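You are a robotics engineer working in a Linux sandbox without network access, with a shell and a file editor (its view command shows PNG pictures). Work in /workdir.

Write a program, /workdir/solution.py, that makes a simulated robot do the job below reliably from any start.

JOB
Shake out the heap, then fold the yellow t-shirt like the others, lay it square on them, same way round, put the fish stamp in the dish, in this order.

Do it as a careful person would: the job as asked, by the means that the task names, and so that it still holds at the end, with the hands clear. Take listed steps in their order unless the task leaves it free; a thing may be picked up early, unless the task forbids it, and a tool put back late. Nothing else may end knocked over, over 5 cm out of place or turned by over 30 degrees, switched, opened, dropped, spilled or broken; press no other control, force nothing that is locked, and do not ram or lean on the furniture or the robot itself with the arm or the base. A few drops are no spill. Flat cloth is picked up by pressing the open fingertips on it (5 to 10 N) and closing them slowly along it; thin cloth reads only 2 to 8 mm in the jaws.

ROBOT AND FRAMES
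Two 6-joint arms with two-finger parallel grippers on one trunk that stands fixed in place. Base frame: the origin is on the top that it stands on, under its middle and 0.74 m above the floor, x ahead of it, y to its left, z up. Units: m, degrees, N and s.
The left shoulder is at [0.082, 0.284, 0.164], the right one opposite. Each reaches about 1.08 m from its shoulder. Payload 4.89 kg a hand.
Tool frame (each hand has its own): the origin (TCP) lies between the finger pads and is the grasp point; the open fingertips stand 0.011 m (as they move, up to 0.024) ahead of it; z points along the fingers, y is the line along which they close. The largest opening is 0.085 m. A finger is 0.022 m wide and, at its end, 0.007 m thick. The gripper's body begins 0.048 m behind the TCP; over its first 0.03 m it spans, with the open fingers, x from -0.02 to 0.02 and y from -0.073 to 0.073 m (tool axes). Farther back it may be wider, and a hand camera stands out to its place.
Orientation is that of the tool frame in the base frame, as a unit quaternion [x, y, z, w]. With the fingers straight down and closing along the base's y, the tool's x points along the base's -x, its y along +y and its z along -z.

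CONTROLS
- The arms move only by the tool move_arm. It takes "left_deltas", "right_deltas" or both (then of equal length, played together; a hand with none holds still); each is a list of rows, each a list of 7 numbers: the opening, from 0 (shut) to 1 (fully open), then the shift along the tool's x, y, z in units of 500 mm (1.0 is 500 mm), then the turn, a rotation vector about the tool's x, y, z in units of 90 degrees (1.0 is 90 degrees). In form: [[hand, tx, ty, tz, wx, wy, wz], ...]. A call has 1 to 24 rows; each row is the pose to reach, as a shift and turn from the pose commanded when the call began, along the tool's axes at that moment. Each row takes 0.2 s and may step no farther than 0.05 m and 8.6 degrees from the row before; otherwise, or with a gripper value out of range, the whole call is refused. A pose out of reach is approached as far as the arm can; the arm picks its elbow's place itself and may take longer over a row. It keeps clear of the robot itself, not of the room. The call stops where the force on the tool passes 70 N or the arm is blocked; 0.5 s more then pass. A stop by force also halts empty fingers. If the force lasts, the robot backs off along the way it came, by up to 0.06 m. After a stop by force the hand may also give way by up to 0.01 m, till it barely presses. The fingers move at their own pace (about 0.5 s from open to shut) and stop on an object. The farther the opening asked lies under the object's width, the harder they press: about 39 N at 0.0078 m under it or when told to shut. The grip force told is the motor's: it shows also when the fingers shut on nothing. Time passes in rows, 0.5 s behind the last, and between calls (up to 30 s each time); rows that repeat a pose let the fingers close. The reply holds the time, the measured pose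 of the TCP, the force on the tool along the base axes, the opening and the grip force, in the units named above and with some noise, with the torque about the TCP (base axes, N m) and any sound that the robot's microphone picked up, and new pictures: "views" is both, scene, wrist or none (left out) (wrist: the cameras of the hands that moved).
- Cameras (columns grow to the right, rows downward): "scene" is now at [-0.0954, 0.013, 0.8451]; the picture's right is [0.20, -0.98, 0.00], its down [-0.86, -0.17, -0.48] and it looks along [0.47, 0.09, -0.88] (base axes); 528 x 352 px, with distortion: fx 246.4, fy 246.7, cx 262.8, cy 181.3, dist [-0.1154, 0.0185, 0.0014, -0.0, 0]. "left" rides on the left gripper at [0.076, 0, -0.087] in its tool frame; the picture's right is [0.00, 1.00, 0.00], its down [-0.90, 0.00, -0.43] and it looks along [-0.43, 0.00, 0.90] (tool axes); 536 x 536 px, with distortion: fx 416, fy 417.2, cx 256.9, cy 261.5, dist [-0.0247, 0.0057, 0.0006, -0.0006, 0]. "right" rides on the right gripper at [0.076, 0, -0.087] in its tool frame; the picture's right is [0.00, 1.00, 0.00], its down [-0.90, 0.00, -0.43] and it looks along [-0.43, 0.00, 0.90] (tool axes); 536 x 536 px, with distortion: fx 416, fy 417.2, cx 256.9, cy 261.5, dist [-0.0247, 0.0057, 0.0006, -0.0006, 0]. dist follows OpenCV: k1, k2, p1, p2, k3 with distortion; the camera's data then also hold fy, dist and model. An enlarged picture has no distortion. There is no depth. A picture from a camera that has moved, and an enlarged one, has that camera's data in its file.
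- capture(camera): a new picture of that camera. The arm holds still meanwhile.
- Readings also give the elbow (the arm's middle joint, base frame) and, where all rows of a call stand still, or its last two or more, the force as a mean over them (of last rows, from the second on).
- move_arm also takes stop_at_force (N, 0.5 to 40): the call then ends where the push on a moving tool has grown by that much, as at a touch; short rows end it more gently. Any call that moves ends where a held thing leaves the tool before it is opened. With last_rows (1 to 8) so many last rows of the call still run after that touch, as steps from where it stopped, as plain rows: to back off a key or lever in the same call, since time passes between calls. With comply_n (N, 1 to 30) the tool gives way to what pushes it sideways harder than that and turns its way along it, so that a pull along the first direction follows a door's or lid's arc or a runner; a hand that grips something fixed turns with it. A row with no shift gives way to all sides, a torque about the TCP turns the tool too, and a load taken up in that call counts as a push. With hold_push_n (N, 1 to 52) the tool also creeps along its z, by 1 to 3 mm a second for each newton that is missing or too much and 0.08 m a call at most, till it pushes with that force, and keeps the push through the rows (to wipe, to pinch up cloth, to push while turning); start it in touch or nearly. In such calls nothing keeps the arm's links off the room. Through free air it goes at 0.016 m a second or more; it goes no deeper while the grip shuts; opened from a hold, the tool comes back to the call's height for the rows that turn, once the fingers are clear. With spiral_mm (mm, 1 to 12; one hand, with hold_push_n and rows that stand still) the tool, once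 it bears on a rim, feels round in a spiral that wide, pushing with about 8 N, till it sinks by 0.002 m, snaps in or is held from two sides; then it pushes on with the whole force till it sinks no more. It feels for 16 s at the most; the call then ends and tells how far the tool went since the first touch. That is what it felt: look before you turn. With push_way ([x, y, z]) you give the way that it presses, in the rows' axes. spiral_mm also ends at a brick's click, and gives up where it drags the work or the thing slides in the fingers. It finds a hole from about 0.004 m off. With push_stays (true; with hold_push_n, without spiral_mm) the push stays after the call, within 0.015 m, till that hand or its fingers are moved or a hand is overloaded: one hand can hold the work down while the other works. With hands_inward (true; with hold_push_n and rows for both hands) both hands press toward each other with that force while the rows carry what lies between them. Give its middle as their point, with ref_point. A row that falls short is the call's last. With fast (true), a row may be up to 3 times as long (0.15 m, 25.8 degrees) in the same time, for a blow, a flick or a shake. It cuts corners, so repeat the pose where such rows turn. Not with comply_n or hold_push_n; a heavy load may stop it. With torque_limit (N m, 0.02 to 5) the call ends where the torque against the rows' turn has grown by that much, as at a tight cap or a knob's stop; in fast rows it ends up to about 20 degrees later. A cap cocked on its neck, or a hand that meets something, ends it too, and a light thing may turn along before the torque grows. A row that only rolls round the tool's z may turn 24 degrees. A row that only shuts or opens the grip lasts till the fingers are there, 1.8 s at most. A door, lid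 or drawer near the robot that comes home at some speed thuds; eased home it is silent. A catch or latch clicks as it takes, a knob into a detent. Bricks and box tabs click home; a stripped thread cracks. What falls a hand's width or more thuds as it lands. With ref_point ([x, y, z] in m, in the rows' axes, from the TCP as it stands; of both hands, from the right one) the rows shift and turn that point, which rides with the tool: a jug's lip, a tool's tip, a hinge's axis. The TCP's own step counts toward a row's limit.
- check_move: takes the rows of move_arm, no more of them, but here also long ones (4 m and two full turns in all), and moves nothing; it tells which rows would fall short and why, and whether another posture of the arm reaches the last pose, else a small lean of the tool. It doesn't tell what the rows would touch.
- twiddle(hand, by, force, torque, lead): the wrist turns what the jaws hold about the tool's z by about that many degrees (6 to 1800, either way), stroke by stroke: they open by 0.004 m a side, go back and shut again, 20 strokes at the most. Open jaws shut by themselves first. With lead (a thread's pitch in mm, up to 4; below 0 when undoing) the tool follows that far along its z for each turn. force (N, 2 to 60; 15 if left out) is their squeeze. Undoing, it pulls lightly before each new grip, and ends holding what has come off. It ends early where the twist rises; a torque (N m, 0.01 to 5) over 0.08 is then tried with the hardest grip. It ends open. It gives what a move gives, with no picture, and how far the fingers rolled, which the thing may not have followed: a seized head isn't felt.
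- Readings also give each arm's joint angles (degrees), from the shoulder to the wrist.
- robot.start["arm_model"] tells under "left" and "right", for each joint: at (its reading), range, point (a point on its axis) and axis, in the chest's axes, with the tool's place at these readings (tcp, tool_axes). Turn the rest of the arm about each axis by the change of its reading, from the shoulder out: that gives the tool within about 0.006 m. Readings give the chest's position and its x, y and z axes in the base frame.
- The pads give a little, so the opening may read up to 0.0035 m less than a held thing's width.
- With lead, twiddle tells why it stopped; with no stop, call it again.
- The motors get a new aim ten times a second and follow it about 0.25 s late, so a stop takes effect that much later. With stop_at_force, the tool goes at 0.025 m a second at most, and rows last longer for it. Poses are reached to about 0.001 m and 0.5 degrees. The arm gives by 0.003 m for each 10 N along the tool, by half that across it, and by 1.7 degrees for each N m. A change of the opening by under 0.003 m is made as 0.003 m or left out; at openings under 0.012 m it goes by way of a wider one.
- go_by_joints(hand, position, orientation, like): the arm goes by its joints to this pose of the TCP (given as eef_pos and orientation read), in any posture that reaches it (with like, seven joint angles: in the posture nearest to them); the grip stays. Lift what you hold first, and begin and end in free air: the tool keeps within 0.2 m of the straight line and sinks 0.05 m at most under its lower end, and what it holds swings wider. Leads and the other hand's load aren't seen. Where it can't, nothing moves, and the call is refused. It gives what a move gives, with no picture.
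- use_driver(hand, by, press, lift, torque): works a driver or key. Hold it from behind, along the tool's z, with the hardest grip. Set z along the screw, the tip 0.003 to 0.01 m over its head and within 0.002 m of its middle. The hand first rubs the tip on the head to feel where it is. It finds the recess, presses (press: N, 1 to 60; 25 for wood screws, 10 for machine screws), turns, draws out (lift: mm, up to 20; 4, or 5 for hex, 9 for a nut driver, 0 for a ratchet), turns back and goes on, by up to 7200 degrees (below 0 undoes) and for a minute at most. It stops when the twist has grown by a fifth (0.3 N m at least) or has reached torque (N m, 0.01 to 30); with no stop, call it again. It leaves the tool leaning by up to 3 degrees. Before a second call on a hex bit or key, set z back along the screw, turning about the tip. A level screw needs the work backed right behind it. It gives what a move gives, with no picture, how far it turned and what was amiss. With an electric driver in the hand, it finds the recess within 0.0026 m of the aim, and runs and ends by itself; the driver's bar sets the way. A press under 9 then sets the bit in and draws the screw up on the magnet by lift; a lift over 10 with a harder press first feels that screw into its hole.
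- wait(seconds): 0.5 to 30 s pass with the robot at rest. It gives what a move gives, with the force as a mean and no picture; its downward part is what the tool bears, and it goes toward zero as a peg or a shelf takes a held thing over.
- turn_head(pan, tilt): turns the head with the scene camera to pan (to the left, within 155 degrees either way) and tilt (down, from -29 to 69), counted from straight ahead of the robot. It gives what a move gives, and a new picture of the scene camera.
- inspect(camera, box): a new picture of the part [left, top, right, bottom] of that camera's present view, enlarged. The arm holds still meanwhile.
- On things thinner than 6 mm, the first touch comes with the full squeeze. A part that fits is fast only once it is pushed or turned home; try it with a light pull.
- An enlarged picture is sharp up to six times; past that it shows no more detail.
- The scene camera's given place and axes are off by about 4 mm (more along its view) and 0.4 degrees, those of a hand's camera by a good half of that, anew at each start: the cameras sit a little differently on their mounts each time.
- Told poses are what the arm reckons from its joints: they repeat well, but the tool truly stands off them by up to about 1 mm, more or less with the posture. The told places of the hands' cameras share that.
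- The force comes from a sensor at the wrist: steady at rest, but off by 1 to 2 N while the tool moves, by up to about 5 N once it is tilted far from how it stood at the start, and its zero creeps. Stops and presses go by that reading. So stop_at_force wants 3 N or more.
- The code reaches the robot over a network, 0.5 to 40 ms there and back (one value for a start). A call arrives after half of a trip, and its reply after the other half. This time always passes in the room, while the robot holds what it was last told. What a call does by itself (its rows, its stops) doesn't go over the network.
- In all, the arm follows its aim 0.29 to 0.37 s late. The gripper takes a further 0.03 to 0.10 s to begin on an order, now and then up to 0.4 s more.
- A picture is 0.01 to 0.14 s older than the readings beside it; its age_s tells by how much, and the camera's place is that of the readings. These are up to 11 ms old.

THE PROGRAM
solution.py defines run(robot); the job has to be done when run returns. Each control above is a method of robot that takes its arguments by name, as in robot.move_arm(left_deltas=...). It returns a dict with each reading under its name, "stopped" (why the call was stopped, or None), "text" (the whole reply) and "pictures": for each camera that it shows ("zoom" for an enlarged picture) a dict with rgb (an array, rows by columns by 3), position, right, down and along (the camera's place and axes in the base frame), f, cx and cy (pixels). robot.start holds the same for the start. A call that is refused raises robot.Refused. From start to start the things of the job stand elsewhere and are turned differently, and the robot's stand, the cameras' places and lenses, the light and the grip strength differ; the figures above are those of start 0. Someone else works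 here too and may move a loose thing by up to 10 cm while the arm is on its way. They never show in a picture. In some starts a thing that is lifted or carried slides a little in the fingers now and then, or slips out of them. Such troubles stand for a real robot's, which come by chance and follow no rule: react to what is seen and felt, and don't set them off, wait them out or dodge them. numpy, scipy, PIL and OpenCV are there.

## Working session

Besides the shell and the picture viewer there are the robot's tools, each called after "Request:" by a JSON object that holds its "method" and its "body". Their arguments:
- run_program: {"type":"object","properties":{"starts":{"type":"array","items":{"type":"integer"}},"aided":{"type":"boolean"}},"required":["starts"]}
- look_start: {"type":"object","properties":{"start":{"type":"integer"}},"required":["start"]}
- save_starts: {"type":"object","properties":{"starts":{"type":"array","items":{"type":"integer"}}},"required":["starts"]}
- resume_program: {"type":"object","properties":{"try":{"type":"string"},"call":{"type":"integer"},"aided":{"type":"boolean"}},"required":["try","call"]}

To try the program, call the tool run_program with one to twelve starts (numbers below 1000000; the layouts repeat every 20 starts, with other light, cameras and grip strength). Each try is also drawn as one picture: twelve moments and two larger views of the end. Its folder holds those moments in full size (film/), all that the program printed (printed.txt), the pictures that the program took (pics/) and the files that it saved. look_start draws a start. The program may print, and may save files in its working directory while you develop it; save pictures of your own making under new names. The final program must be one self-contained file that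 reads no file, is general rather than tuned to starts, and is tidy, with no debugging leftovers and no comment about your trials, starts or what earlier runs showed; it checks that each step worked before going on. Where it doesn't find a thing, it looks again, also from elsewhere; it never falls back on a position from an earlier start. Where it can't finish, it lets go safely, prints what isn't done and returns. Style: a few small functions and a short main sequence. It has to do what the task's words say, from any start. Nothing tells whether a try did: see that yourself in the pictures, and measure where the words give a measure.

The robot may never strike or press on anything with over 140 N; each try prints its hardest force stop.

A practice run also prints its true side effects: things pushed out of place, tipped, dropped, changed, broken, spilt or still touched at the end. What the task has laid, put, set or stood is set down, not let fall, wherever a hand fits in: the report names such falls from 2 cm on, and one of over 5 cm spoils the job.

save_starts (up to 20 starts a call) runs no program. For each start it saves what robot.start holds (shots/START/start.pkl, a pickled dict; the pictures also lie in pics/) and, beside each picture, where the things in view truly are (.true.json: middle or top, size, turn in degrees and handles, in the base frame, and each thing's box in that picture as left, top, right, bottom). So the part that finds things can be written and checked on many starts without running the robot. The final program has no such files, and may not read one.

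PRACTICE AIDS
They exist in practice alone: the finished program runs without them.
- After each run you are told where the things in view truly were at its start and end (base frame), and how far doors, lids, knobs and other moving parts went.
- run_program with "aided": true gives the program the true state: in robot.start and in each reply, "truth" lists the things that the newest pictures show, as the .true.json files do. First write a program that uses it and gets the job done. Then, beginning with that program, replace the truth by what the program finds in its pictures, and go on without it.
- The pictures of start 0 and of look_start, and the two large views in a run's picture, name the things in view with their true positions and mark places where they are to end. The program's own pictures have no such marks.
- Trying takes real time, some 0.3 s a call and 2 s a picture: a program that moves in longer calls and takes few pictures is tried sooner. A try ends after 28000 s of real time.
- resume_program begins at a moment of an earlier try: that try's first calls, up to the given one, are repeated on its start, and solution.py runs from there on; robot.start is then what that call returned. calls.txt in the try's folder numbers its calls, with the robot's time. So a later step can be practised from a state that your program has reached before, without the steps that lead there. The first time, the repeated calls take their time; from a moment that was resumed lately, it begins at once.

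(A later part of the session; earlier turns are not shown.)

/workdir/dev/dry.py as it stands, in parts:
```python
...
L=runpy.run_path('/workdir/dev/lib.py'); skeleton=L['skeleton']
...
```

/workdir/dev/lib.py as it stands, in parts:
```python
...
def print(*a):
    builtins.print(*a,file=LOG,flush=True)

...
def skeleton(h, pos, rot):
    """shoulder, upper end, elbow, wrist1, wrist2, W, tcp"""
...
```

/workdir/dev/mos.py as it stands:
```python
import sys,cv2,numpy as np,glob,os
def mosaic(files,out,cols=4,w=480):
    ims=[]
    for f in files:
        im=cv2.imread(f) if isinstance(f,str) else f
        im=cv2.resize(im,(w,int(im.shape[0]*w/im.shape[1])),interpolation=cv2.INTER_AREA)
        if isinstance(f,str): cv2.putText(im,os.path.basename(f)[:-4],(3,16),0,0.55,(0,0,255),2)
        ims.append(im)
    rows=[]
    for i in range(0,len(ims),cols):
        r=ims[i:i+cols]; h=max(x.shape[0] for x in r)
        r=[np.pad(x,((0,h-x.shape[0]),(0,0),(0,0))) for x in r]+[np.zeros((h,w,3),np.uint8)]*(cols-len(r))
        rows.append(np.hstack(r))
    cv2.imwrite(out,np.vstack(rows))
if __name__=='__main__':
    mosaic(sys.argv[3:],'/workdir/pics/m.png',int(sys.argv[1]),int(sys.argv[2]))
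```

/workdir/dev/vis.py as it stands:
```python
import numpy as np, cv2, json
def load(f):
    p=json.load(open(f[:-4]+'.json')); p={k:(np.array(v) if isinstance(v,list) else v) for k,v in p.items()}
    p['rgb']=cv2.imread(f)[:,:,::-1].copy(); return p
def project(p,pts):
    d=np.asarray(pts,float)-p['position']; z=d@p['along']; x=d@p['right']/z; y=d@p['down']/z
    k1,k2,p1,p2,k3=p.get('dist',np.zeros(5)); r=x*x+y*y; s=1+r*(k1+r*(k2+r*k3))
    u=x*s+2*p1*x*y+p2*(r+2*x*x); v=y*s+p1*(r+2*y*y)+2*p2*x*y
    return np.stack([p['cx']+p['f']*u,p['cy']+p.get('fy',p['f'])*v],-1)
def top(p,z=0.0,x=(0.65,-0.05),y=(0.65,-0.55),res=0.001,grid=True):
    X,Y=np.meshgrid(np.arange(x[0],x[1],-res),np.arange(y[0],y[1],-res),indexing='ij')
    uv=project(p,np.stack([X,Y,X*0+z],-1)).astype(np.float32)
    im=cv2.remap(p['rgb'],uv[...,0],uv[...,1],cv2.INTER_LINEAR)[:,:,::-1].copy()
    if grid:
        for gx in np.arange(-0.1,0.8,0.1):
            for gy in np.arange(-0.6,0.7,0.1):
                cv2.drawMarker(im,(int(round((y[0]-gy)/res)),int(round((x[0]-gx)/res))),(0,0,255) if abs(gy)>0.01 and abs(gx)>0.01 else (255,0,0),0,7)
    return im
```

Request:
{"method": "run_program", "body": {"starts": [12,13,14,15,16,17,18,19,22,23,27,28]}}

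```text
start 12: the program ran to its end; ended at 4 s after 2 calls; force stops 0; side effects: none; picture: runs/008_start12/film.png
truly, at the start (base frame, m): yellow t-shirt middle [0.433, -0.096, 0.032], its own corners (two of the hem, then the upper outer ends) [[0.354, -0.1, 0.001], [0.426, -0.091, 0.001], [0.482, -0.194, 0.001], [0.378, -0.019, 0.001]], the middle of its top edge [0.517, -0.118, 0.005], 21% lying open; fish stamp middle [0.305, 0.204, 0.023], turned 100.0 degrees; dish top [0.443, 0.227, 0.013], turned 100.0 degrees; dish middle [0.443, 0.227, 0.017], turned 100.0 degrees; folded yellow t-shirt middle [0.364, 0.421, 0.04], turned 101.0 degrees; shirt board middle [0.371, 0.352, 0.005], turned 100.0 degrees; folded yellow t-shirt middle [0.354, 0.409, 0.019], turned 98.0 degrees
truly, at the end (base frame, m): yellow t-shirt middle [0.433, -0.096, 0.032], its own corners (two of the hem, then the upper outer ends) [[0.354, -0.1, 0.001], [0.426, -0.091, 0.001], [0.482, -0.194, 0.001], [0.378, -0.019, 0.001]], the middle of its top edge [0.517, -0.118, 0.005], 21% lying open; fish stamp middle [0.305, 0.204, 0.023], turned 100.0 degrees; dish top [0.443, 0.227, 0.013], turned 100.0 degrees; dish middle [0.443, 0.227, 0.017], turned 100.0 degrees; shirt board middle [0.371, 0.352, 0.005], turned 100.0 degrees; folded yellow t-shirt middle [0.364, 0.421, 0.04], turned 101.0 degrees; folded yellow t-shirt middle [0.354, 0.409, 0.019], turned 98.0 degrees

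start 13: the program ran to its end; ended at 4 s after 2 calls; force stops 0; side effects: none; picture: runs/008_start13/film.png
truly, at the start (base frame, m): yellow t-shirt middle [0.433, -0.096, 0.032], its own corners (two of the hem, then the upper outer ends) [[0.354, -0.1, 0.001], [0.426, -0.091, 0.001], [0.482, -0.194, 0.001], [0.378, -0.019, 0.001]], the middle of its top edge [0.517, -0.118, 0.005], 21% lying open; fish stamp middle [0.265, 0.221, 0.023], turned 87.0 degrees; dish top [0.404, 0.213, 0.013], turned 87.0 degrees; folded yellow t-shirt middle [0.372, 0.42, 0.04], turned 88.0 degrees; dish middle [0.404, 0.213, 0.017], turned 87.0 degrees; folded yellow t-shirt middle [0.362, 0.419, 0.019], turned 85.0 degrees; shirt board middle [0.363, 0.35, 0.005], turned 87.0 degrees
truly, at the end (base frame, m): yellow t-shirt middle [0.433, -0.096, 0.032], its own corners (two of the hem, then the upper outer ends) [[0.354, -0.1, 0.001], [0.426, -0.091, 0.001], [0.482, -0.194, 0.001], [0.378, -0.019, 0.001]], the middle of its top edge [0.517, -0.118, 0.005], 21% lying open; fish stamp middle [0.265, 0.221, 0.023], turned 87.0 degrees; dish top [0.404, 0.213, 0.013], turned 87.0 degrees; dish middle [0.404, 0.213, 0.017], turned 87.0 degrees; shirt board middle [0.363, 0.35, 0.005], turned 87.0 degrees; folded yellow t-shirt middle [0.372, 0.42, 0.04], turned 88.0 degrees; folded yellow t-shirt middle [0.362, 0.419, 0.019], turned 85.0 degrees

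start 14: the program ran to its end; ended at 4 s after 2 calls; force stops 0; side effects: none; picture: runs/008_start14/film.png
truly, at the start (base frame, m): yellow t-shirt middle [0.433, -0.096, 0.032], its own corners (two of the hem, then the upper outer ends) [[0.354, -0.1, 0.001], [0.426, -0.091, 0.001], [0.482, -0.194, 0.001], [0.378, -0.019, 0.001]], the middle of its top edge [0.517, -0.118, 0.005], 21% lying open; fish stamp middle [0.221, 0.22, 0.023], turned 83.0 degrees; dish top [0.36, 0.204, 0.013], turned 83.0 degrees; folded yellow t-shirt middle [0.339, 0.412, 0.04], turned 85.0 degrees; dish middle [0.36, 0.204, 0.017], turned 83.0 degrees; shirt board middle [0.326, 0.343, 0.005], turned 83.0 degrees; folded yellow t-shirt middle [0.329, 0.414, 0.019], turned 82.0 degrees
truly, at the end (base frame, m): yellow t-shirt middle [0.433, -0.096, 0.032], its own corners (two of the hem, then the upper outer ends) [[0.354, -0.1, 0.001], [0.426, -0.091, 0.001], [0.482, -0.194, 0.001], [0.378, -0.019, 0.001]], the middle of its top edge [0.517, -0.118, 0.005], 21% lying open; fish stamp middle [0.221, 0.22, 0.023], turned 83.0 degrees; dish top [0.36, 0.204, 0.013], turned 83.0 degrees; dish middle [0.36, 0.204, 0.017], turned 83.0 degrees; shirt board middle [0.326, 0.343, 0.005], turned 83.0 degrees; folded yellow t-shirt middle [0.339, 0.412, 0.04], turned 85.0 degrees; folded yellow t-shirt middle [0.329, 0.414, 0.019], turned 82.0 degrees

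start 15: the program ran to its end; ended at 4 s after 2 calls; force stops 0; side effects: none; picture: runs/008_start15/film.png
truly, at the start (base frame, m): yellow t-shirt middle [0.433, -0.096, 0.032], its own corners (two of the hem, then the upper outer ends) [[0.354, -0.1, 0.001], [0.426, -0.091, 0.001], [0.482, -0.194, 0.001], [0.378, -0.019, 0.001]], the middle of its top edge [0.517, -0.118, 0.005], 21% lying open; fish stamp middle [0.284, 0.228, 0.023], turned 96.0 degrees; dish top [0.423, 0.242, 0.013], turned 96.0 degrees; dish middle [0.423, 0.242, 0.017], turned 96.0 degrees; folded yellow t-shirt middle [0.357, 0.441, 0.04], turned 97.0 degrees; shirt board middle [0.36, 0.371, 0.005], turned 96.0 degrees; folded yellow t-shirt middle [0.346, 0.431, 0.019], turned 95.0 degrees
truly, at the end (base frame, m): yellow t-shirt middle [0.433, -0.096, 0.032], its own corners (two of the hem, then the upper outer ends) [[0.354, -0.1, 0.001], [0.426, -0.091, 0.001], [0.482, -0.194, 0.001], [0.378, -0.019, 0.001]], the middle of its top edge [0.517, -0.118, 0.005], 21% lying open; fish stamp middle [0.284, 0.228, 0.023], turned 96.0 degrees; dish top [0.423, 0.242, 0.013], turned 96.0 degrees; dish middle [0.423, 0.242, 0.017], turned 96.0 degrees; shirt board middle [0.36, 0.371, 0.005], turned 96.0 degrees; folded yellow t-shirt middle [0.357, 0.441, 0.04], turned 97.0 degrees; folded yellow t-shirt middle [0.346, 0.431, 0.019], turned 95.0 degrees

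start 16: the program ran to its end; ended at 4 s after 2 calls; force stops 0; side effects: none; picture: runs/008_start16/film.png
truly, at the start (base frame, m): yellow t-shirt middle [0.427, -0.114, 0.032], its own corners (two of the hem, then the upper outer ends) [[0.506, -0.11, 0.001], [0.434, -0.119, 0.001], [0.378, -0.016, 0.001], [0.482, -0.191, 0.001]], the middle of its top edge [0.343, -0.092, 0.005], 20% lying open; fish stamp middle [0.26, 0.244, 0.023], turned 86.0 degrees; dish top [0.4, 0.234, 0.013], turned 86.0 degrees; dish middle [0.4, 0.234, 0.017], turned 86.0 degrees; shirt board middle [0.36, 0.372, 0.005], turned 86.0 degrees; folded yellow t-shirt middle [0.37, 0.442, 0.04], turned 87.0 degrees
truly, at the end (base frame, m): yellow t-shirt middle [0.427, -0.114, 0.032], its own corners (two of the hem, then the upper outer ends) [[0.506, -0.11, 0.001], [0.434, -0.119, 0.001], [0.378, -0.016, 0.001], [0.482, -0.191, 0.001]], the middle of its top edge [0.343, -0.092, 0.005], 20% lying open; fish stamp middle [0.26, 0.244, 0.023], turned 86.0 degrees; dish top [0.4, 0.234, 0.013], turned 86.0 degrees; dish middle [0.4, 0.234, 0.017], turned 86.0 degrees; shirt board middle [0.36, 0.372, 0.005], turned 86.0 degrees; folded yellow t-shirt middle [0.37, 0.442, 0.04], turned 87.0 degrees; folded yellow t-shirt middle [0.36, 0.441, 0.019], turned 85.0 degrees

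start 17: the program ran to its end; ended at 5 s after 2 calls; force stops 0; side effects: none; picture: runs/008_start17/film.png
truly, at the start (base frame, m): yellow t-shirt middle [0.427, -0.114, 0.032], its own corners (two of the hem, then the upper outer ends) [[0.506, -0.11, 0.001], [0.434, -0.119, 0.001], [0.378, -0.016, 0.001], [0.482, -0.191, 0.001]], the middle of its top edge [0.343, -0.092, 0.005], 20% lying open; fish stamp middle [0.237, 0.259, 0.023], turned 79.0 degrees; dish top [0.375, 0.232, 0.013], turned 79.0 degrees; dish middle [0.375, 0.232, 0.017], turned 79.0 degrees; folded yellow t-shirt middle [0.37, 0.442, 0.04], turned 80.0 degrees; shirt board middle [0.351, 0.374, 0.005], turned 79.0 degrees
truly, at the end (base frame, m): yellow t-shirt middle [0.427, -0.114, 0.032], its own corners (two of the hem, then the upper outer ends) [[0.506, -0.11, 0.001], [0.434, -0.119, 0.001], [0.378, -0.016, 0.001], [0.482, -0.191, 0.001]], the middle of its top edge [0.343, -0.092, 0.005], 20% lying open; fish stamp middle [0.237, 0.259, 0.023], turned 79.0 degrees; dish top [0.375, 0.232, 0.013], turned 79.0 degrees; dish middle [0.375, 0.232, 0.017], turned 79.0 degrees; shirt board middle [0.351, 0.374, 0.005], turned 79.0 degrees; folded yellow t-shirt middle [0.37, 0.442, 0.04], turned 80.0 degrees; folded yellow t-shirt middle [0.36, 0.444, 0.019], turned 78.0 degrees

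start 18: the program ran to its end; ended at 4 s after 2 calls; force stops 0; side effects: none; picture: runs/008_start18/film.png
truly, at the start (base frame, m): yellow t-shirt middle [0.427, -0.114, 0.032], its own corners (two of the hem, then the upper outer ends) [[0.506, -0.11, 0.001], [0.434, -0.119, 0.001], [0.378, -0.016, 0.001], [0.482, -0.191, 0.001]], the middle of its top edge [0.343, -0.092, 0.005], 20% lying open; fish stamp middle [0.211, 0.255, 0.023], turned 76.0 degrees; dish top [0.347, 0.221, 0.013], turned 76.0 degrees; dish middle [0.347, 0.221, 0.017], turned 76.0 degrees; folded yellow t-shirt middle [0.353, 0.43, 0.04], turned 77.0 degrees; shirt board middle [0.331, 0.364, 0.005], turned 76.0 degrees; folded yellow t-shirt middle [0.344, 0.431, 0.019], turned 74.0 degrees
truly, at the end (base frame, m): yellow t-shirt middle [0.427, -0.114, 0.032], its own corners (two of the hem, then the upper outer ends) [[0.506, -0.11, 0.001], [0.434, -0.119, 0.001], [0.378, -0.016, 0.001], [0.482, -0.191, 0.001]], the middle of its top edge [0.343, -0.092, 0.005], 20% lying open; fish stamp middle [0.211, 0.255, 0.023], turned 76.0 degrees; dish top [0.347, 0.221, 0.013], turned 76.0 degrees; dish middle [0.347, 0.221, 0.017], turned 76.0 degrees; shirt board middle [0.331, 0.364, 0.005], turned 76.0 degrees; folded yellow t-shirt middle [0.353, 0.43, 0.04], turned 77.0 degrees; folded yellow t-shirt middle [0.344, 0.431, 0.019], turned 74.0 degrees

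start 19: the program ran to its end; ended at 4 s after 2 calls; force stops 0; side effects: none; picture: runs/008_start19/film.png
truly, at the start (base frame, m): yellow t-shirt middle [0.433, -0.096, 0.032], its own corners (two of the hem, then the upper outer ends) [[0.354, -0.1, 0.001], [0.426, -0.091, 0.001], [0.482, -0.194, 0.001], [0.378, -0.019, 0.001]], the middle of its top edge [0.517, -0.118, 0.005], 21% lying open; fish stamp middle [0.276, 0.198, 0.023], turned 98.0 degrees; dish top [0.414, 0.218, 0.013], turned 98.0 degrees; dish middle [0.414, 0.218, 0.017], turned 98.0 degrees; folded yellow t-shirt middle [0.341, 0.414, 0.04], turned 99.0 degrees; folded yellow t-shirt middle [0.33, 0.402, 0.019], turned 97.0 degrees; shirt board middle [0.346, 0.344, 0.005], turned 98.0 degrees
truly, at the end (base frame, m): yellow t-shirt middle [0.433, -0.096, 0.032], its own corners (two of the hem, then the upper outer ends) [[0.354, -0.1, 0.001], [0.426, -0.091, 0.001], [0.482, -0.194, 0.001], [0.378, -0.019, 0.001]], the middle of its top edge [0.517, -0.118, 0.005], 21% lying open; fish stamp middle [0.276, 0.198, 0.023], turned 98.0 degrees; dish top [0.414, 0.218, 0.013], turned 98.0 degrees; dish middle [0.414, 0.218, 0.017], turned 98.0 degrees; shirt board middle [0.346, 0.344, 0.005], turned 98.0 degrees; folded yellow t-shirt middle [0.341, 0.414, 0.04], turned 99.0 degrees; folded yellow t-shirt middle [0.33, 0.402, 0.019], turned 97.0 degrees

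start 22: the program ran to its end; ended at 5 s after 2 calls; force stops 0; side effects: none; picture: runs/008_start22/film.png
truly, at the start (base frame, m): yellow t-shirt middle [0.427, -0.114, 0.032], its own corners (two of the hem, then the upper outer ends) [[0.506, -0.11, 0.001], [0.434, -0.119, 0.001], [0.378, -0.016, 0.001], [0.482, -0.191, 0.001]], the middle of its top edge [0.343, -0.092, 0.005], 20% lying open; fish stamp middle [0.265, 0.221, 0.023], turned 96.0 degrees; dish top [0.404, 0.235, 0.013], turned 96.0 degrees; dish middle [0.404, 0.235, 0.017], turned 96.0 degrees; shirt board middle [0.341, 0.364, 0.005], turned 96.0 degrees; folded yellow t-shirt middle [0.339, 0.434, 0.04], turned 97.0 degrees; folded yellow t-shirt middle [0.327, 0.425, 0.019], turned 94.0 degrees
truly, at the end (base frame, m): yellow t-shirt middle [0.427, -0.114, 0.032], its own corners (two of the hem, then the upper outer ends) [[0.506, -0.11, 0.001], [0.434, -0.119, 0.001], [0.378, -0.016, 0.001], [0.482, -0.191, 0.001]], the middle of its top edge [0.343, -0.092, 0.005], 20% lying open; fish stamp middle [0.265, 0.221, 0.023], turned 96.0 degrees; dish top [0.404, 0.235, 0.013], turned 96.0 degrees; dish middle [0.404, 0.235, 0.017], turned 96.0 degrees; shirt board middle [0.341, 0.364, 0.005], turned 96.0 degrees; folded yellow t-shirt middle [0.339, 0.434, 0.04], turned 97.0 degrees; folded yellow t-shirt middle [0.327, 0.425, 0.019], turned 94.0 degrees

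start 23: the program ran to its end; ended at 5 s after 2 calls; force stops 0; side effects: none; picture: runs/008_start23/film.png
truly, at the start (base frame, m): yellow t-shirt middle [0.427, -0.114, 0.032], its own corners (two of the hem, then the upper outer ends) [[0.506, -0.11, 0.001], [0.434, -0.119, 0.001], [0.378, -0.016, 0.001], [0.482, -0.191, 0.001]], the middle of its top edge [0.343, -0.092, 0.005], 20% lying open; fish stamp middle [0.211, 0.265, 0.023], turned 72.0 degrees; dish top [0.344, 0.221, 0.013], turned 72.0 degrees; dish middle [0.344, 0.221, 0.017], turned 72.0 degrees
truly, at the end (base frame, m): yellow t-shirt middle [0.427, -0.114, 0.032], its own corners (two of the hem, then the upper outer ends) [[0.506, -0.11, 0.001], [0.434, -0.119, 0.001], [0.378, -0.016, 0.001], [0.482, -0.191, 0.001]], the middle of its top edge [0.343, -0.092, 0.005], 20% lying open; fish stamp middle [0.211, 0.265, 0.023], turned 72.0 degrees; dish top [0.344, 0.221, 0.013], turned 72.0 degrees; dish middle [0.344, 0.221, 0.017], turned 72.0 degrees; shirt board middle [0.339, 0.365, 0.005], turned 72.0 degrees; folded yellow t-shirt middle [0.365, 0.43, 0.04], turned 73.0 degrees; folded yellow t-shirt middle [0.356, 0.428, 0.019], turned 70.0 degrees

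start 27: the program ran to its end; ended at 4 s after 2 calls; force stops 0; side effects: none; picture: runs/008_start27/film.png
truly, at the start (base frame, m): yellow t-shirt middle [0.427, -0.114, 0.032], its own corners (two of the hem, then the upper outer ends) [[0.506, -0.11, 0.001], [0.434, -0.119, 0.001], [0.378, -0.016, 0.001], [0.482, -0.191, 0.001]], the middle of its top edge [0.343, -0.092, 0.005], 20% lying open; fish stamp middle [0.266, 0.211, 0.023], turned 95.0 degrees; dish top [0.405, 0.223, 0.013], turned 95.0 degrees; dish middle [0.405, 0.223, 0.017], turned 95.0 degrees; shirt board middle [0.344, 0.354, 0.005], turned 95.0 degrees; folded yellow t-shirt middle [0.343, 0.423, 0.04], turned 96.0 degrees; folded yellow t-shirt middle [0.331, 0.415, 0.019], turned 94.0 degrees
truly, at the end (base frame, m): yellow t-shirt middle [0.427, -0.114, 0.032], its own corners (two of the hem, then the upper outer ends) [[0.506, -0.11, 0.001], [0.434, -0.119, 0.001], [0.378, -0.016, 0.001], [0.482, -0.191, 0.001]], the middle of its top edge [0.343, -0.092, 0.005], 20% lying open; fish stamp middle [0.266, 0.211, 0.023], turned 95.0 degrees; dish top [0.405, 0.223, 0.013], turned 95.0 degrees; dish middle [0.405, 0.223, 0.017], turned 95.0 degrees; shirt board middle [0.344, 0.354, 0.005], turned 95.0 degrees; folded yellow t-shirt middle [0.343, 0.423, 0.04], turned 96.0 degrees; folded yellow t-shirt middle [0.331, 0.415, 0.019], turned 94.0 degrees

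start 28: the program ran to its end; ended at 4 s after 2 calls; force stops 0; side effects: none; picture: runs/008_start28/film.png
truly, at the start (base frame, m): yellow t-shirt middle [0.433, -0.096, 0.032], its own corners (two of the hem, then the upper outer ends) [[0.354, -0.1, 0.001], [0.426, -0.091, 0.001], [0.482, -0.194, 0.001], [0.378, -0.019, 0.001]], the middle of its top edge [0.517, -0.118, 0.005], 21% lying open; fish stamp middle [0.308, 0.229, 0.023], turned 89.0 degrees; dish top [0.448, 0.227, 0.013], turned 89.0 degrees; folded yellow t-shirt middle [0.406, 0.432, 0.04], turned 90.0 degrees; folded yellow t-shirt middle [0.396, 0.429, 0.019], turned 88.0 degrees; shirt board middle [0.4, 0.363, 0.005], turned 89.0 degrees; dish middle [0.448, 0.227, 0.017], turned 89.0 degrees
truly, at the end (base frame, m): yellow t-shirt middle [0.433, -0.096, 0.032], its own corners (two of the hem, then the upper outer ends) [[0.354, -0.1, 0.001], [0.426, -0.091, 0.001], [0.482, -0.194, 0.001], [0.378, -0.019, 0.001]], the middle of its top edge [0.517, -0.118, 0.005], 21% lying open; fish stamp middle [0.308, 0.229, 0.023], turned 89.0 degrees; dish top [0.448, 0.227, 0.013], turned 89.0 degrees; dish middle [0.448, 0.227, 0.017], turned 89.0 degrees; shirt board middle [0.4, 0.363, 0.005], turned 89.0 degrees; folded yellow t-shirt middle [0.406, 0.432, 0.04], turned 90.0 degrees; folded yellow t-shirt middle [0.396, 0.429, 0.019], turned 88.0 degrees
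```

```bash
cd /workdir && python3 - <<'E'
import sys; sys.path.insert(0,'dev')
from mos import mosaic; import cv2,glob
ims=[]
for s in (12,14,16,18,23,28):
    ims+=[cv2.imread(f'runs/008_start{s}/pics/{n}.png') for n in ('001_right','001_left','002_right')]
mosaic(ims,'pics/m.png',6,300)
E
```

```text
(no output)
```

View /workdir/pics/m.png

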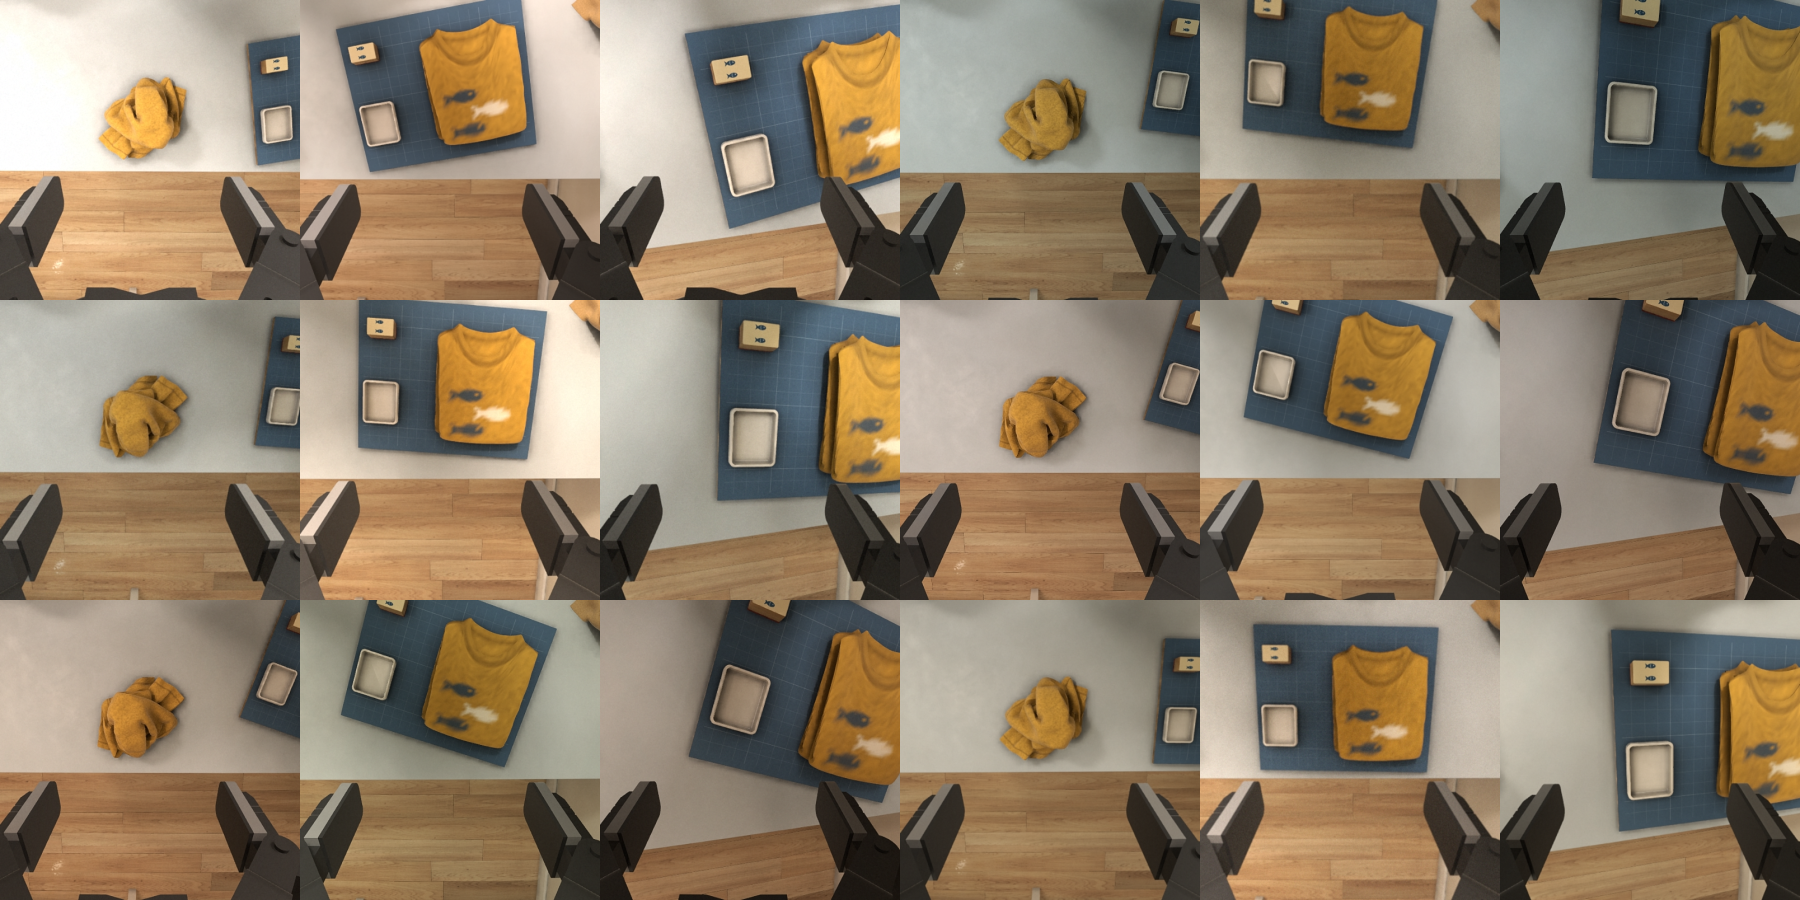

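```bash
cd /workdir && cat > dev/c1.py <<'E'
from vis import *; import glob,json
from mos import mosaic
ims=[]
for d in sorted(glob.glob('/workdir/runs/008_*')):
    k=int(d.split('start')[1]); T=json.load(open(f'/workdir/shots/{k%20}/pics/000_scene.true.json'))['things']
    st=[t for t in T if t['name']=='fish stamp']
    for n in ('001_right','001_left'):
        p=load(f'{d}/pics/{n}.png'); im=cv2.GaussianBlur(p['rgb'].astype(np.float32),(0,0),1)+4
        def at(x,y,z,r):
            g=np.linspace(-r,r,9); uv=project(p,[[x+a,y+b,z] for a in g for b in g]).round().astype(int).clip(0,535); return im[uv[:,1],uv[:,0]]
        w=np.median(at(0.3,0.08 if 'r'==n[4] else 0.12,0,0.02),0)
        def f(c):
            a=np.log(c[:,1]/c[:,2]); b=np.log(c[:,0]/c[:,1]); return f"({np.percentile(a,5):.2f}..{np.percentile(a,95):.2f},{np.median(b):.2f},G{np.median(c[:,1]):.0f})"
        s=f"{k} {n[4]} table {f(w[None])} floor {f(at(0.62,-0.1 if n[4]=='r' else 0.36,0,0.04))} "
        if n[4]=='r': s+="heap "+f(at(0.43,-0.105,0.05,0.04))
        elif st:
            c=st[0]['centre']; s+=f"pile {f(at(0.31,0.44,0.05,0.025))} stamp {f(at(c[0],c[1]+0.017,0.036,0.003))} board {f(at(c[0]+0.06,c[1],0.01,0.01))}"
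        print(s)
E
python3 dev/c1.py
```

```text
12 r table (0.07..0.07,0.04,G199) floor (0.33..0.36,0.25,G165) heap (0.65..0.85,0.30,G189)
12 l table (0.08..0.08,0.08,G181) floor (0.36..0.38,0.30,G124) pile (0.90..0.96,0.36,G151) stamp (0.29..0.31,0.19,G197) board (-0.13..-0.11,-0.15,G86)
13 r table (0.10..0.10,0.05,G155) floor (0.37..0.40,0.27,G123) heap (0.71..0.93,0.33,G143)
13 l table (0.16..0.16,0.13,G174) floor (0.44..0.47,0.35,G127) pile (1.01..1.06,0.42,G134) stamp (0.38..0.39,0.24,G182) board (-0.04..-0.02,-0.10,G81)
14 r table (0.06..0.06,-0.03,G140) floor (0.32..0.34,0.19,G110) heap (0.64..0.85,0.26,G133)
14 l table (0.10..0.10,0.04,G153) floor (0.37..0.41,0.27,G107) pile (0.94..1.01,0.34,G113) stamp (0.34..0.35,0.15,G163) board (-0.10..-0.08,-0.20,G65)
15 r table (0.12..0.12,0.09,G148) floor (0.39..0.42,0.31,G115) heap (0.74..0.95,0.37,G137)
15 l table (0.13..0.13,0.11,G146) floor (0.41..0.45,0.33,G111) pile (0.98..1.07,0.40,G117) stamp (0.36..0.38,0.21,G152) board (-0.08..-0.05,-0.14,G69)
16 r table (0.08..0.08,0.01,G156) floor (0.33..0.37,0.24,G120) heap (0.65..0.91,0.31,G126)
16 l table (0.11..0.11,0.07,G178) floor (0.37..0.41,0.30,G127) pile (0.94..1.00,0.37,G152) stamp (0.33..0.35,0.18,G194) board (-0.10..-0.07,-0.15,G83)
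17 r table (0.08..0.08,0.04,G142) floor (0.35..0.37,0.27,G109) heap (0.68..0.96,0.34,G112)
17 l table (0.07..0.07,0.05,G134) floor (0.35..0.37,0.28,G106) pile (0.94..0.99,0.36,G100) stamp (0.29..0.30,0.16,G143) board (-0.14..-0.13,-0.19,G59)
18 r table (0.08..0.08,0.07,G147) floor (0.34..0.38,0.29,G119) heap (0.63..0.92,0.37,G112)
18 l table (0.07..0.07,0.03,G166) floor (0.35..0.38,0.26,G121) pile (0.90..0.95,0.33,G123) stamp (0.29..0.30,0.14,G189) board (-0.14..-0.12,-0.21,G76)
19 r table (0.10..0.10,0.07,G129) floor (0.35..0.38,0.30,G98) heap (0.68..0.94,0.36,G121)
19 l table (0.12..0.12,0.14,G153) floor (0.39..0.42,0.37,G102) pile (0.97..1.03,0.43,G127) stamp (0.36..0.37,0.25,G150) board (-0.08..-0.06,-0.09,G74)
22 r table (0.14..0.14,0.08,G132) floor (0.40..0.43,0.31,G110) heap (0.75..1.01,0.39,G110)
22 l table (0.07..0.07,0.04,G155) floor (0.35..0.37,0.27,G116) pile (0.91..0.97,0.35,G111) stamp (0.29..0.31,0.14,G162) board (-0.15..-0.12,-0.21,G70)
23 r table (0.13..0.13,0.09,G141) floor (0.37..0.41,0.32,G111) heap (0.70..1.04,0.40,G112)
23 l table (0.12..0.12,0.01,G155) floor (0.40..0.42,0.25,G103) pile (0.96..1.02,0.32,G113) stamp (0.33..0.35,0.12,G171) board (-0.09..-0.07,-0.23,G70)
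27 r table (0.13..0.13,0.07,G129) floor (0.40..0.43,0.30,G112) heap (0.75..0.99,0.38,G107)
27 l table (0.10..0.10,0.04,G160) floor (0.38..0.40,0.26,G128) pile (0.94..1.00,0.34,G125) stamp (0.34..0.34,0.15,G166) board (-0.11..-0.09,-0.20,G75)
28 r table (0.10..0.10,0.03,G146) floor (0.37..0.40,0.25,G115) heap (0.72..0.93,0.32,G134)
28 l table (0.09..0.09,0.06,G172) floor (0.36..0.40,0.29,G124) pile (-0.13..1.00,0.35,G107) stamp (0.32..0.34,0.17,G173) board (-0.12..-0.09,-0.17,G78)
```

```bash
cd /workdir && cat > dev/c2.py <<'E'
from vis import *; import glob,json
from mos import mosaic
ims=[]
for d in sorted(glob.glob('/workdir/runs/008_*')):
    k=int(d.split('start')[1]); T=json.load(open(f'/workdir/shots/{k%20}/pics/000_scene.true.json'))['things']
    t=[t for t in T if t['name']=='yellow t-shirt']
    p=load(f'{d}/pics/001_right.png'); res=0.0005; im=top(p,x=(0.58,0.28),y=(0.05,-0.25),res=res,grid=False)
    f=cv2.GaussianBlur(im.astype(np.float32),(0,0),2)+4; m=(np.log(f[...,1]/f[...,0])>0.5).astype(np.uint8)
    c=max(cv2.findContours(m,0,1)[0],key=cv2.contourArea)[:,0]; P=np.c_[0.58-c[:,1]*res,0.05-c[:,0]*res]
    D=np.linalg.norm(P[:,None]-P[None],axis=2); i,j=np.unravel_index(D.argmax(),D.shape)
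    print(k,P[i],P[j],D.max().round(3),t and t[0]['own_corners'][2:])
    cv2.drawContours(im,[c],0,(255,0,0),1)
    for q in (i,j): cv2.circle(im,tuple(map(int,c[q])),6,(0,0,255),2)
    for q in t[0]['own_corners'] if t else []: cv2.circle(im,(int((0.05-q[1])/res),int((0.58-q[0])/res)),6,(0,255,0),2)
    if k in(13,16,28): ims.append(im)
mosaic(ims,'/workdir/pics/m.png',3,600)
E
python3 dev/c2.py
```

```text
12 [0.3595 0.0005] [ 0.48   -0.2135] 0.246 [[0.482, -0.194, 0.001], [0.378, -0.019, 0.001]]
13 [0.361 0.006] [ 0.483 -0.207] 0.245 [[0.482, -0.194, 0.001], [0.378, -0.019, 0.001]]
14 [0.3635 0.0015] [ 0.486 -0.212] 0.246 [[0.482, -0.194, 0.001], [0.378, -0.019, 0.001]]
15 [0.3615 0.0035] [ 0.484  -0.2125] 0.248 [[0.482, -0.194, 0.001], [0.378, -0.019, 0.001]]
16 [0.373  0.0005] [ 0.4955 -0.214 ] 0.247 [[0.378, -0.016, 0.001], [0.482, -0.191, 0.001]]
17 [0.3755 0.0025] [ 0.497 -0.212] 0.247 [[0.378, -0.016, 0.001], [0.482, -0.191, 0.001]]
18 [ 0.3745 -0.0015] [ 0.497 -0.215] 0.246 [[0.378, -0.016, 0.001], [0.482, -0.191, 0.001]]
19 [0.3605 0.002 ] [ 0.4845 -0.2125] 0.248 [[0.482, -0.194, 0.001], [0.378, -0.019, 0.001]]
22 [0.3785 0.004 ] [ 0.5015 -0.213 ] 0.249 [[0.378, -0.016, 0.001], [0.482, -0.191, 0.001]]
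23 [ 0.376 -0.001] [ 0.497 -0.215] 0.246 [[0.378, -0.016, 0.001], [0.482, -0.191, 0.001]]
27 [0.377  0.0015] [ 0.499 -0.213] 0.247 [[0.378, -0.016, 0.001], [0.482, -0.191, 0.001]]
28 [0.3615 0.0035] [ 0.486 -0.211] 0.248 [[0.482, -0.194, 0.001], [0.378, -0.019, 0.001]]
```

View /workdir/pics/m.png

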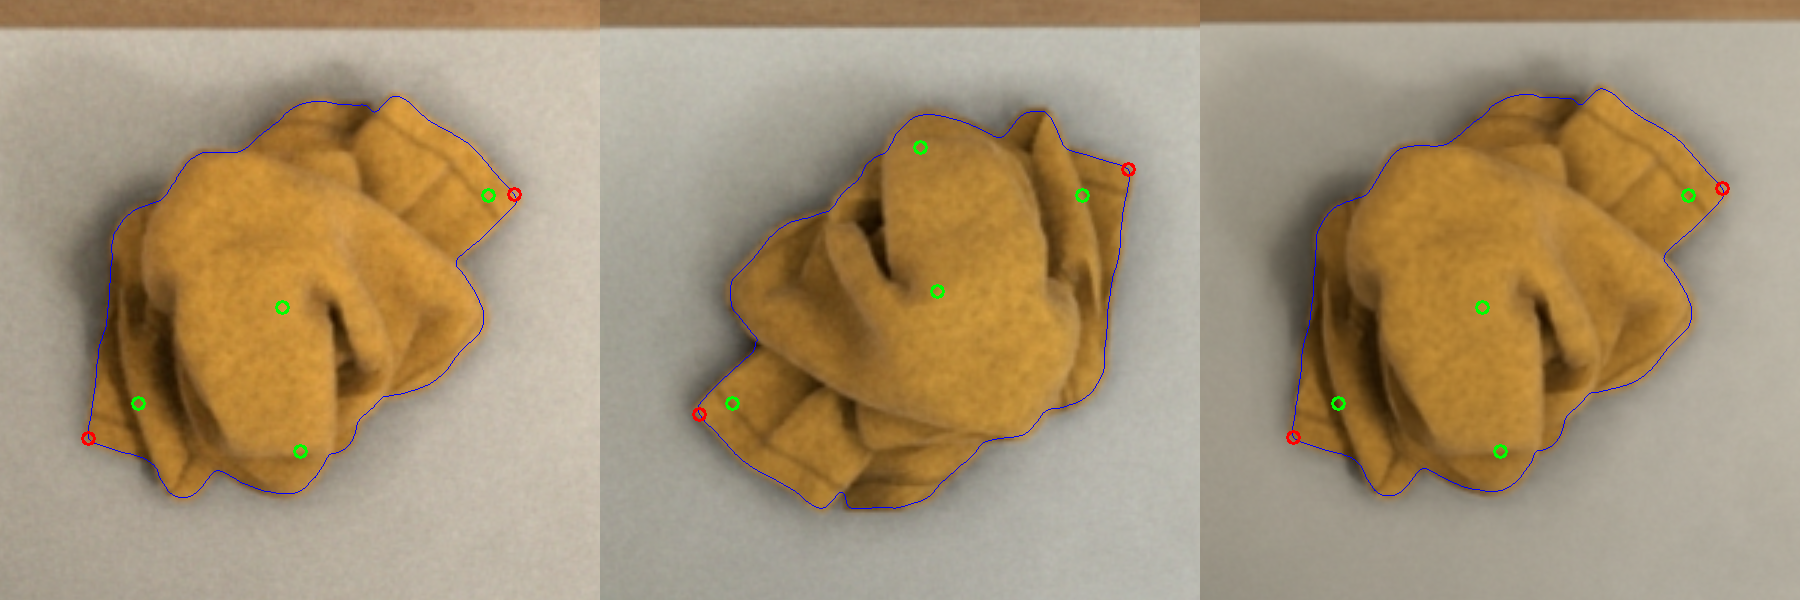

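```bash
cd /workdir && cat > dev/c3.py <<'E'
from vis import *; import glob,json,re
from mos import mosaic
ims=[]
for k in (0,1,2,3):
    d=f'/workdir/runs/006_start{k}'; L=open(d+'/log.txt').read().split('\n')
    for f,tag in zip(sorted(glob.glob(d+'/pics/*_right.png'))[1:],('A','B')):
        i=[i for i,l in enumerate(L) if l.startswith(tag+' ')][0]; c,neck,_=eval(L[i+1].split(None,2)[2])
        p=load(f); res=0.001; im=top(p,x=(0.66,0.10),y=(0.2,-0.36),res=res)
        for q in c+[neck]: cv2.circle(im,(int((0.2-q[1])/res),int((0.66-q[0])/res)),4,(0,255,0),2)
        ims.append(im)
mosaic(ims,'/workdir/pics/m.png',4,480)
E
python3 dev/c3.py
```

```text
(no output)
```

View /workdir/pics/m.png

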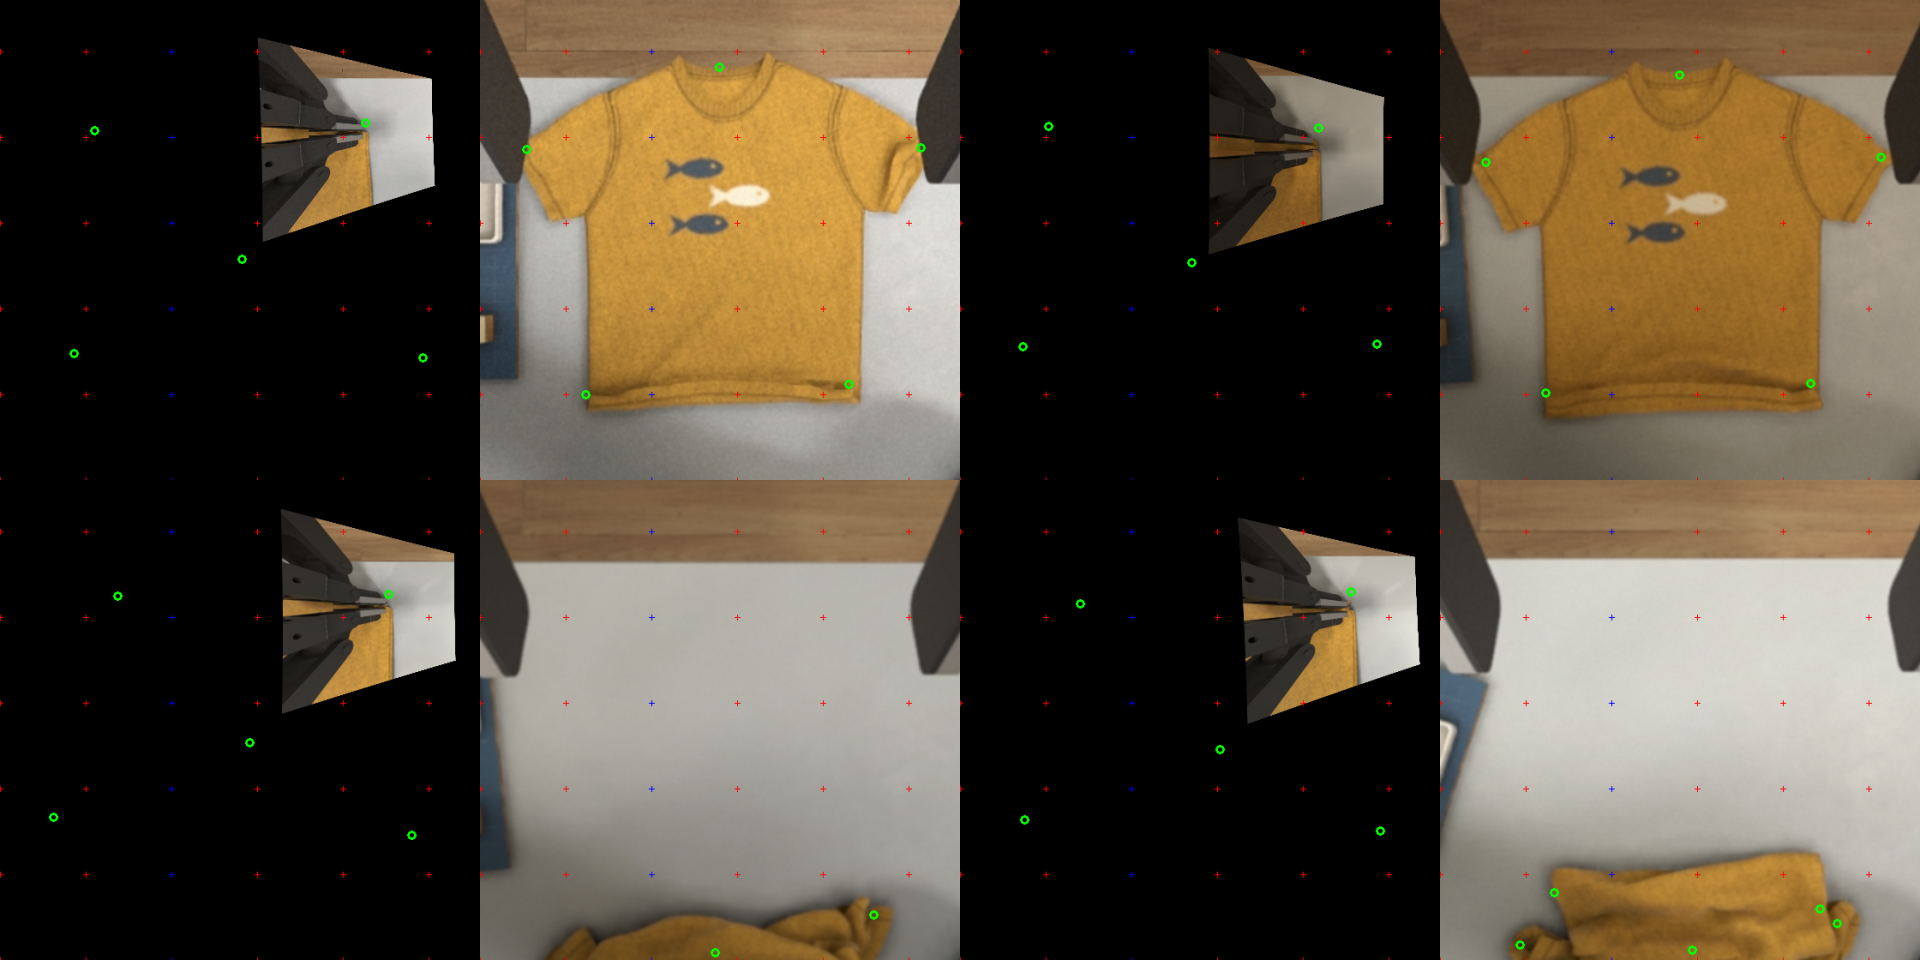

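```bash
cd /workdir && grep -h -A1 "^B " runs/006_start[01]/log.txt | grep real; cat > /tmp/w.py <<'E'
import sys; sys.path.insert(0,'/workdir/dev')
from dry import *
down=L['down']
for z in (0.024,0.17,0.35):
  for lean in (0,30):
    out=[]
    for ang in (-15,0,15,30,45,60,75,90):
        for r in np.arange(0.16,0.5,0.005):
            rot=down(90,lean,-90); W=np.array([0.06+r*np.cos(np.radians(ang)),-0.42+r*np.sin(np.radians(ang)),0]); p=W+0.242*rot.apply([0,0,1]); p[2]=z
            if skeleton('right',p,rot)[0][1:3,0].min()>-0.125: break
        out.append(round(r,3))
    print(z,lean,[float(o) for o in out])
E
python3 /tmp/w.py
```

```text
   real 506 ([[0.2, 0.077, 0.016], [0.212, -0.23, 0.013], [0.488, -0.314, 0.007], [0.486, 0.146, 0.004]], [0.582, -0.079, -0.005], 0.94)
   real 636 ([[0.202, 0.077, 0.009], [0.213, -0.232, 0.005], [0.477, -0.314, 0.007], [0.471, 0.147, 0.006]], [0.573, -0.079, 0.002], 0.92)
0.024 0 [0.16, 0.21, 0.225, 0.235, 0.245, 0.255, 0.265, 0.26]
0.024 30 [0.16, 0.16, 0.16, 0.185, 0.215, 0.245, 0.26, 0.265]
0.17 0 [0.16, 0.295, 0.31, 0.325, 0.345, 0.36, 0.365, 0.345]
0.17 30 [0.16, 0.265, 0.295, 0.31, 0.34, 0.355, 0.36, 0.34]
0.35 0 [0.16, 0.31, 0.33, 0.35, 0.375, 0.39, 0.39, 0.365]
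0.35 30 [0.16, 0.315, 0.335, 0.35, 0.375, 0.385, 0.385, 0.355]
```

```bash
cd /workdir && python3 - <<'E'
import pickle
for k in (0,5):
    s=pickle.load(open(f'shots/{k}/start.pkl','rb')); print(list(s)); m=s['arm_model']; print(str(m['left'])[:330]); print({k:(type(v).__name__) for k,v in s['pictures']['left'].items()})
E
```

```text
['stopped', 'text', 'clock', 'left_eef_pos', 'left_orientation', 'left_force', 'left_ft_torque', 'left_finger_gap', 'left_grasp_force', 'left_joint angles', 'left_elbow', 'right_eef_pos', 'right_orientation', 'right_force', 'right_ft_torque', 'right_finger_gap', 'right_grasp_force', 'right_joint angles', 'right_elbow', 'chest position', 'chest axes', 'head pan, tilt', 'pictures', 'arm_model']
{'at': [-8.97, 3.52, 0.0, 85.07, 88.57, 90.0, -9.0], 'range': [[-170.0, 170.0], [-95.0, 112.0], [0.0, 0.0], [2.0, 164.0], [-66.0, 273.0], [-170.0, 170.0], [-175.0, 175.0]], 'point': [[0.06, 0.42, 0.0], [0.0815, 0.2837, 0.0], [0.0815, 0.2837, 0.0], [0.0869, 0.4172, 0.4242], [0.474, 0.4783, 0.4339], [0.4938, 0.3528, 0.4339], [0.59
{'position': 'ndarray', 'right': 'ndarray', 'down': 'ndarray', 'along': 'ndarray', 'f': 'float', 'cx': 'float', 'cy': 'float', 'fy': 'float', 'dist': 'ndarray', 'model': 'str', 'age_s': 'float', 'rgb': 'ndarray'}
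['stopped', 'text', 'clock', 'left_eef_pos', 'left_orientation', 'left_force', 'left_ft_torque', 'left_finger_gap', 'left_grasp_force', 'left_joint angles', 'left_elbow', 'right_eef_pos', 'right_orientation', 'right_force', 'right_ft_torque', 'right_finger_gap', 'right_grasp_force', 'right_joint angles', 'right_elbow', 'chest position', 'chest axes', 'head pan, tilt', 'pictures', 'arm_model']
{'at': [-13.0, 2.15, 0.0, 91.31, 93.38, 90.0, -12.92], 'range': [[-170.0, 170.0], [-95.0, 112.0], [0.0, 0.0], [2.0, 164.0], [-66.0, 273.0], [-170.0, 170.0], [-175.0, 175.0]], 'point': [[0.06, 0.42, 0.0], [0.091, 0.2855, 0.0], [0.091, 0.2855, 0.0], [0.0771, 0.4168, 0.4247], [0.4583, 0.5048, 0.4011], [0.4869, 0.381, 0.4011], [0.58
{'position': 'ndarray', 'right': 'ndarray', 'down': 'ndarray', 'along': 'ndarray', 'f': 'float', 'cx': 'float', 'cy': 'float', 'fy': 'float', 'dist': 'ndarray', 'model': 'str', 'age_s': 'float', 'rgb': 'ndarray'}
```

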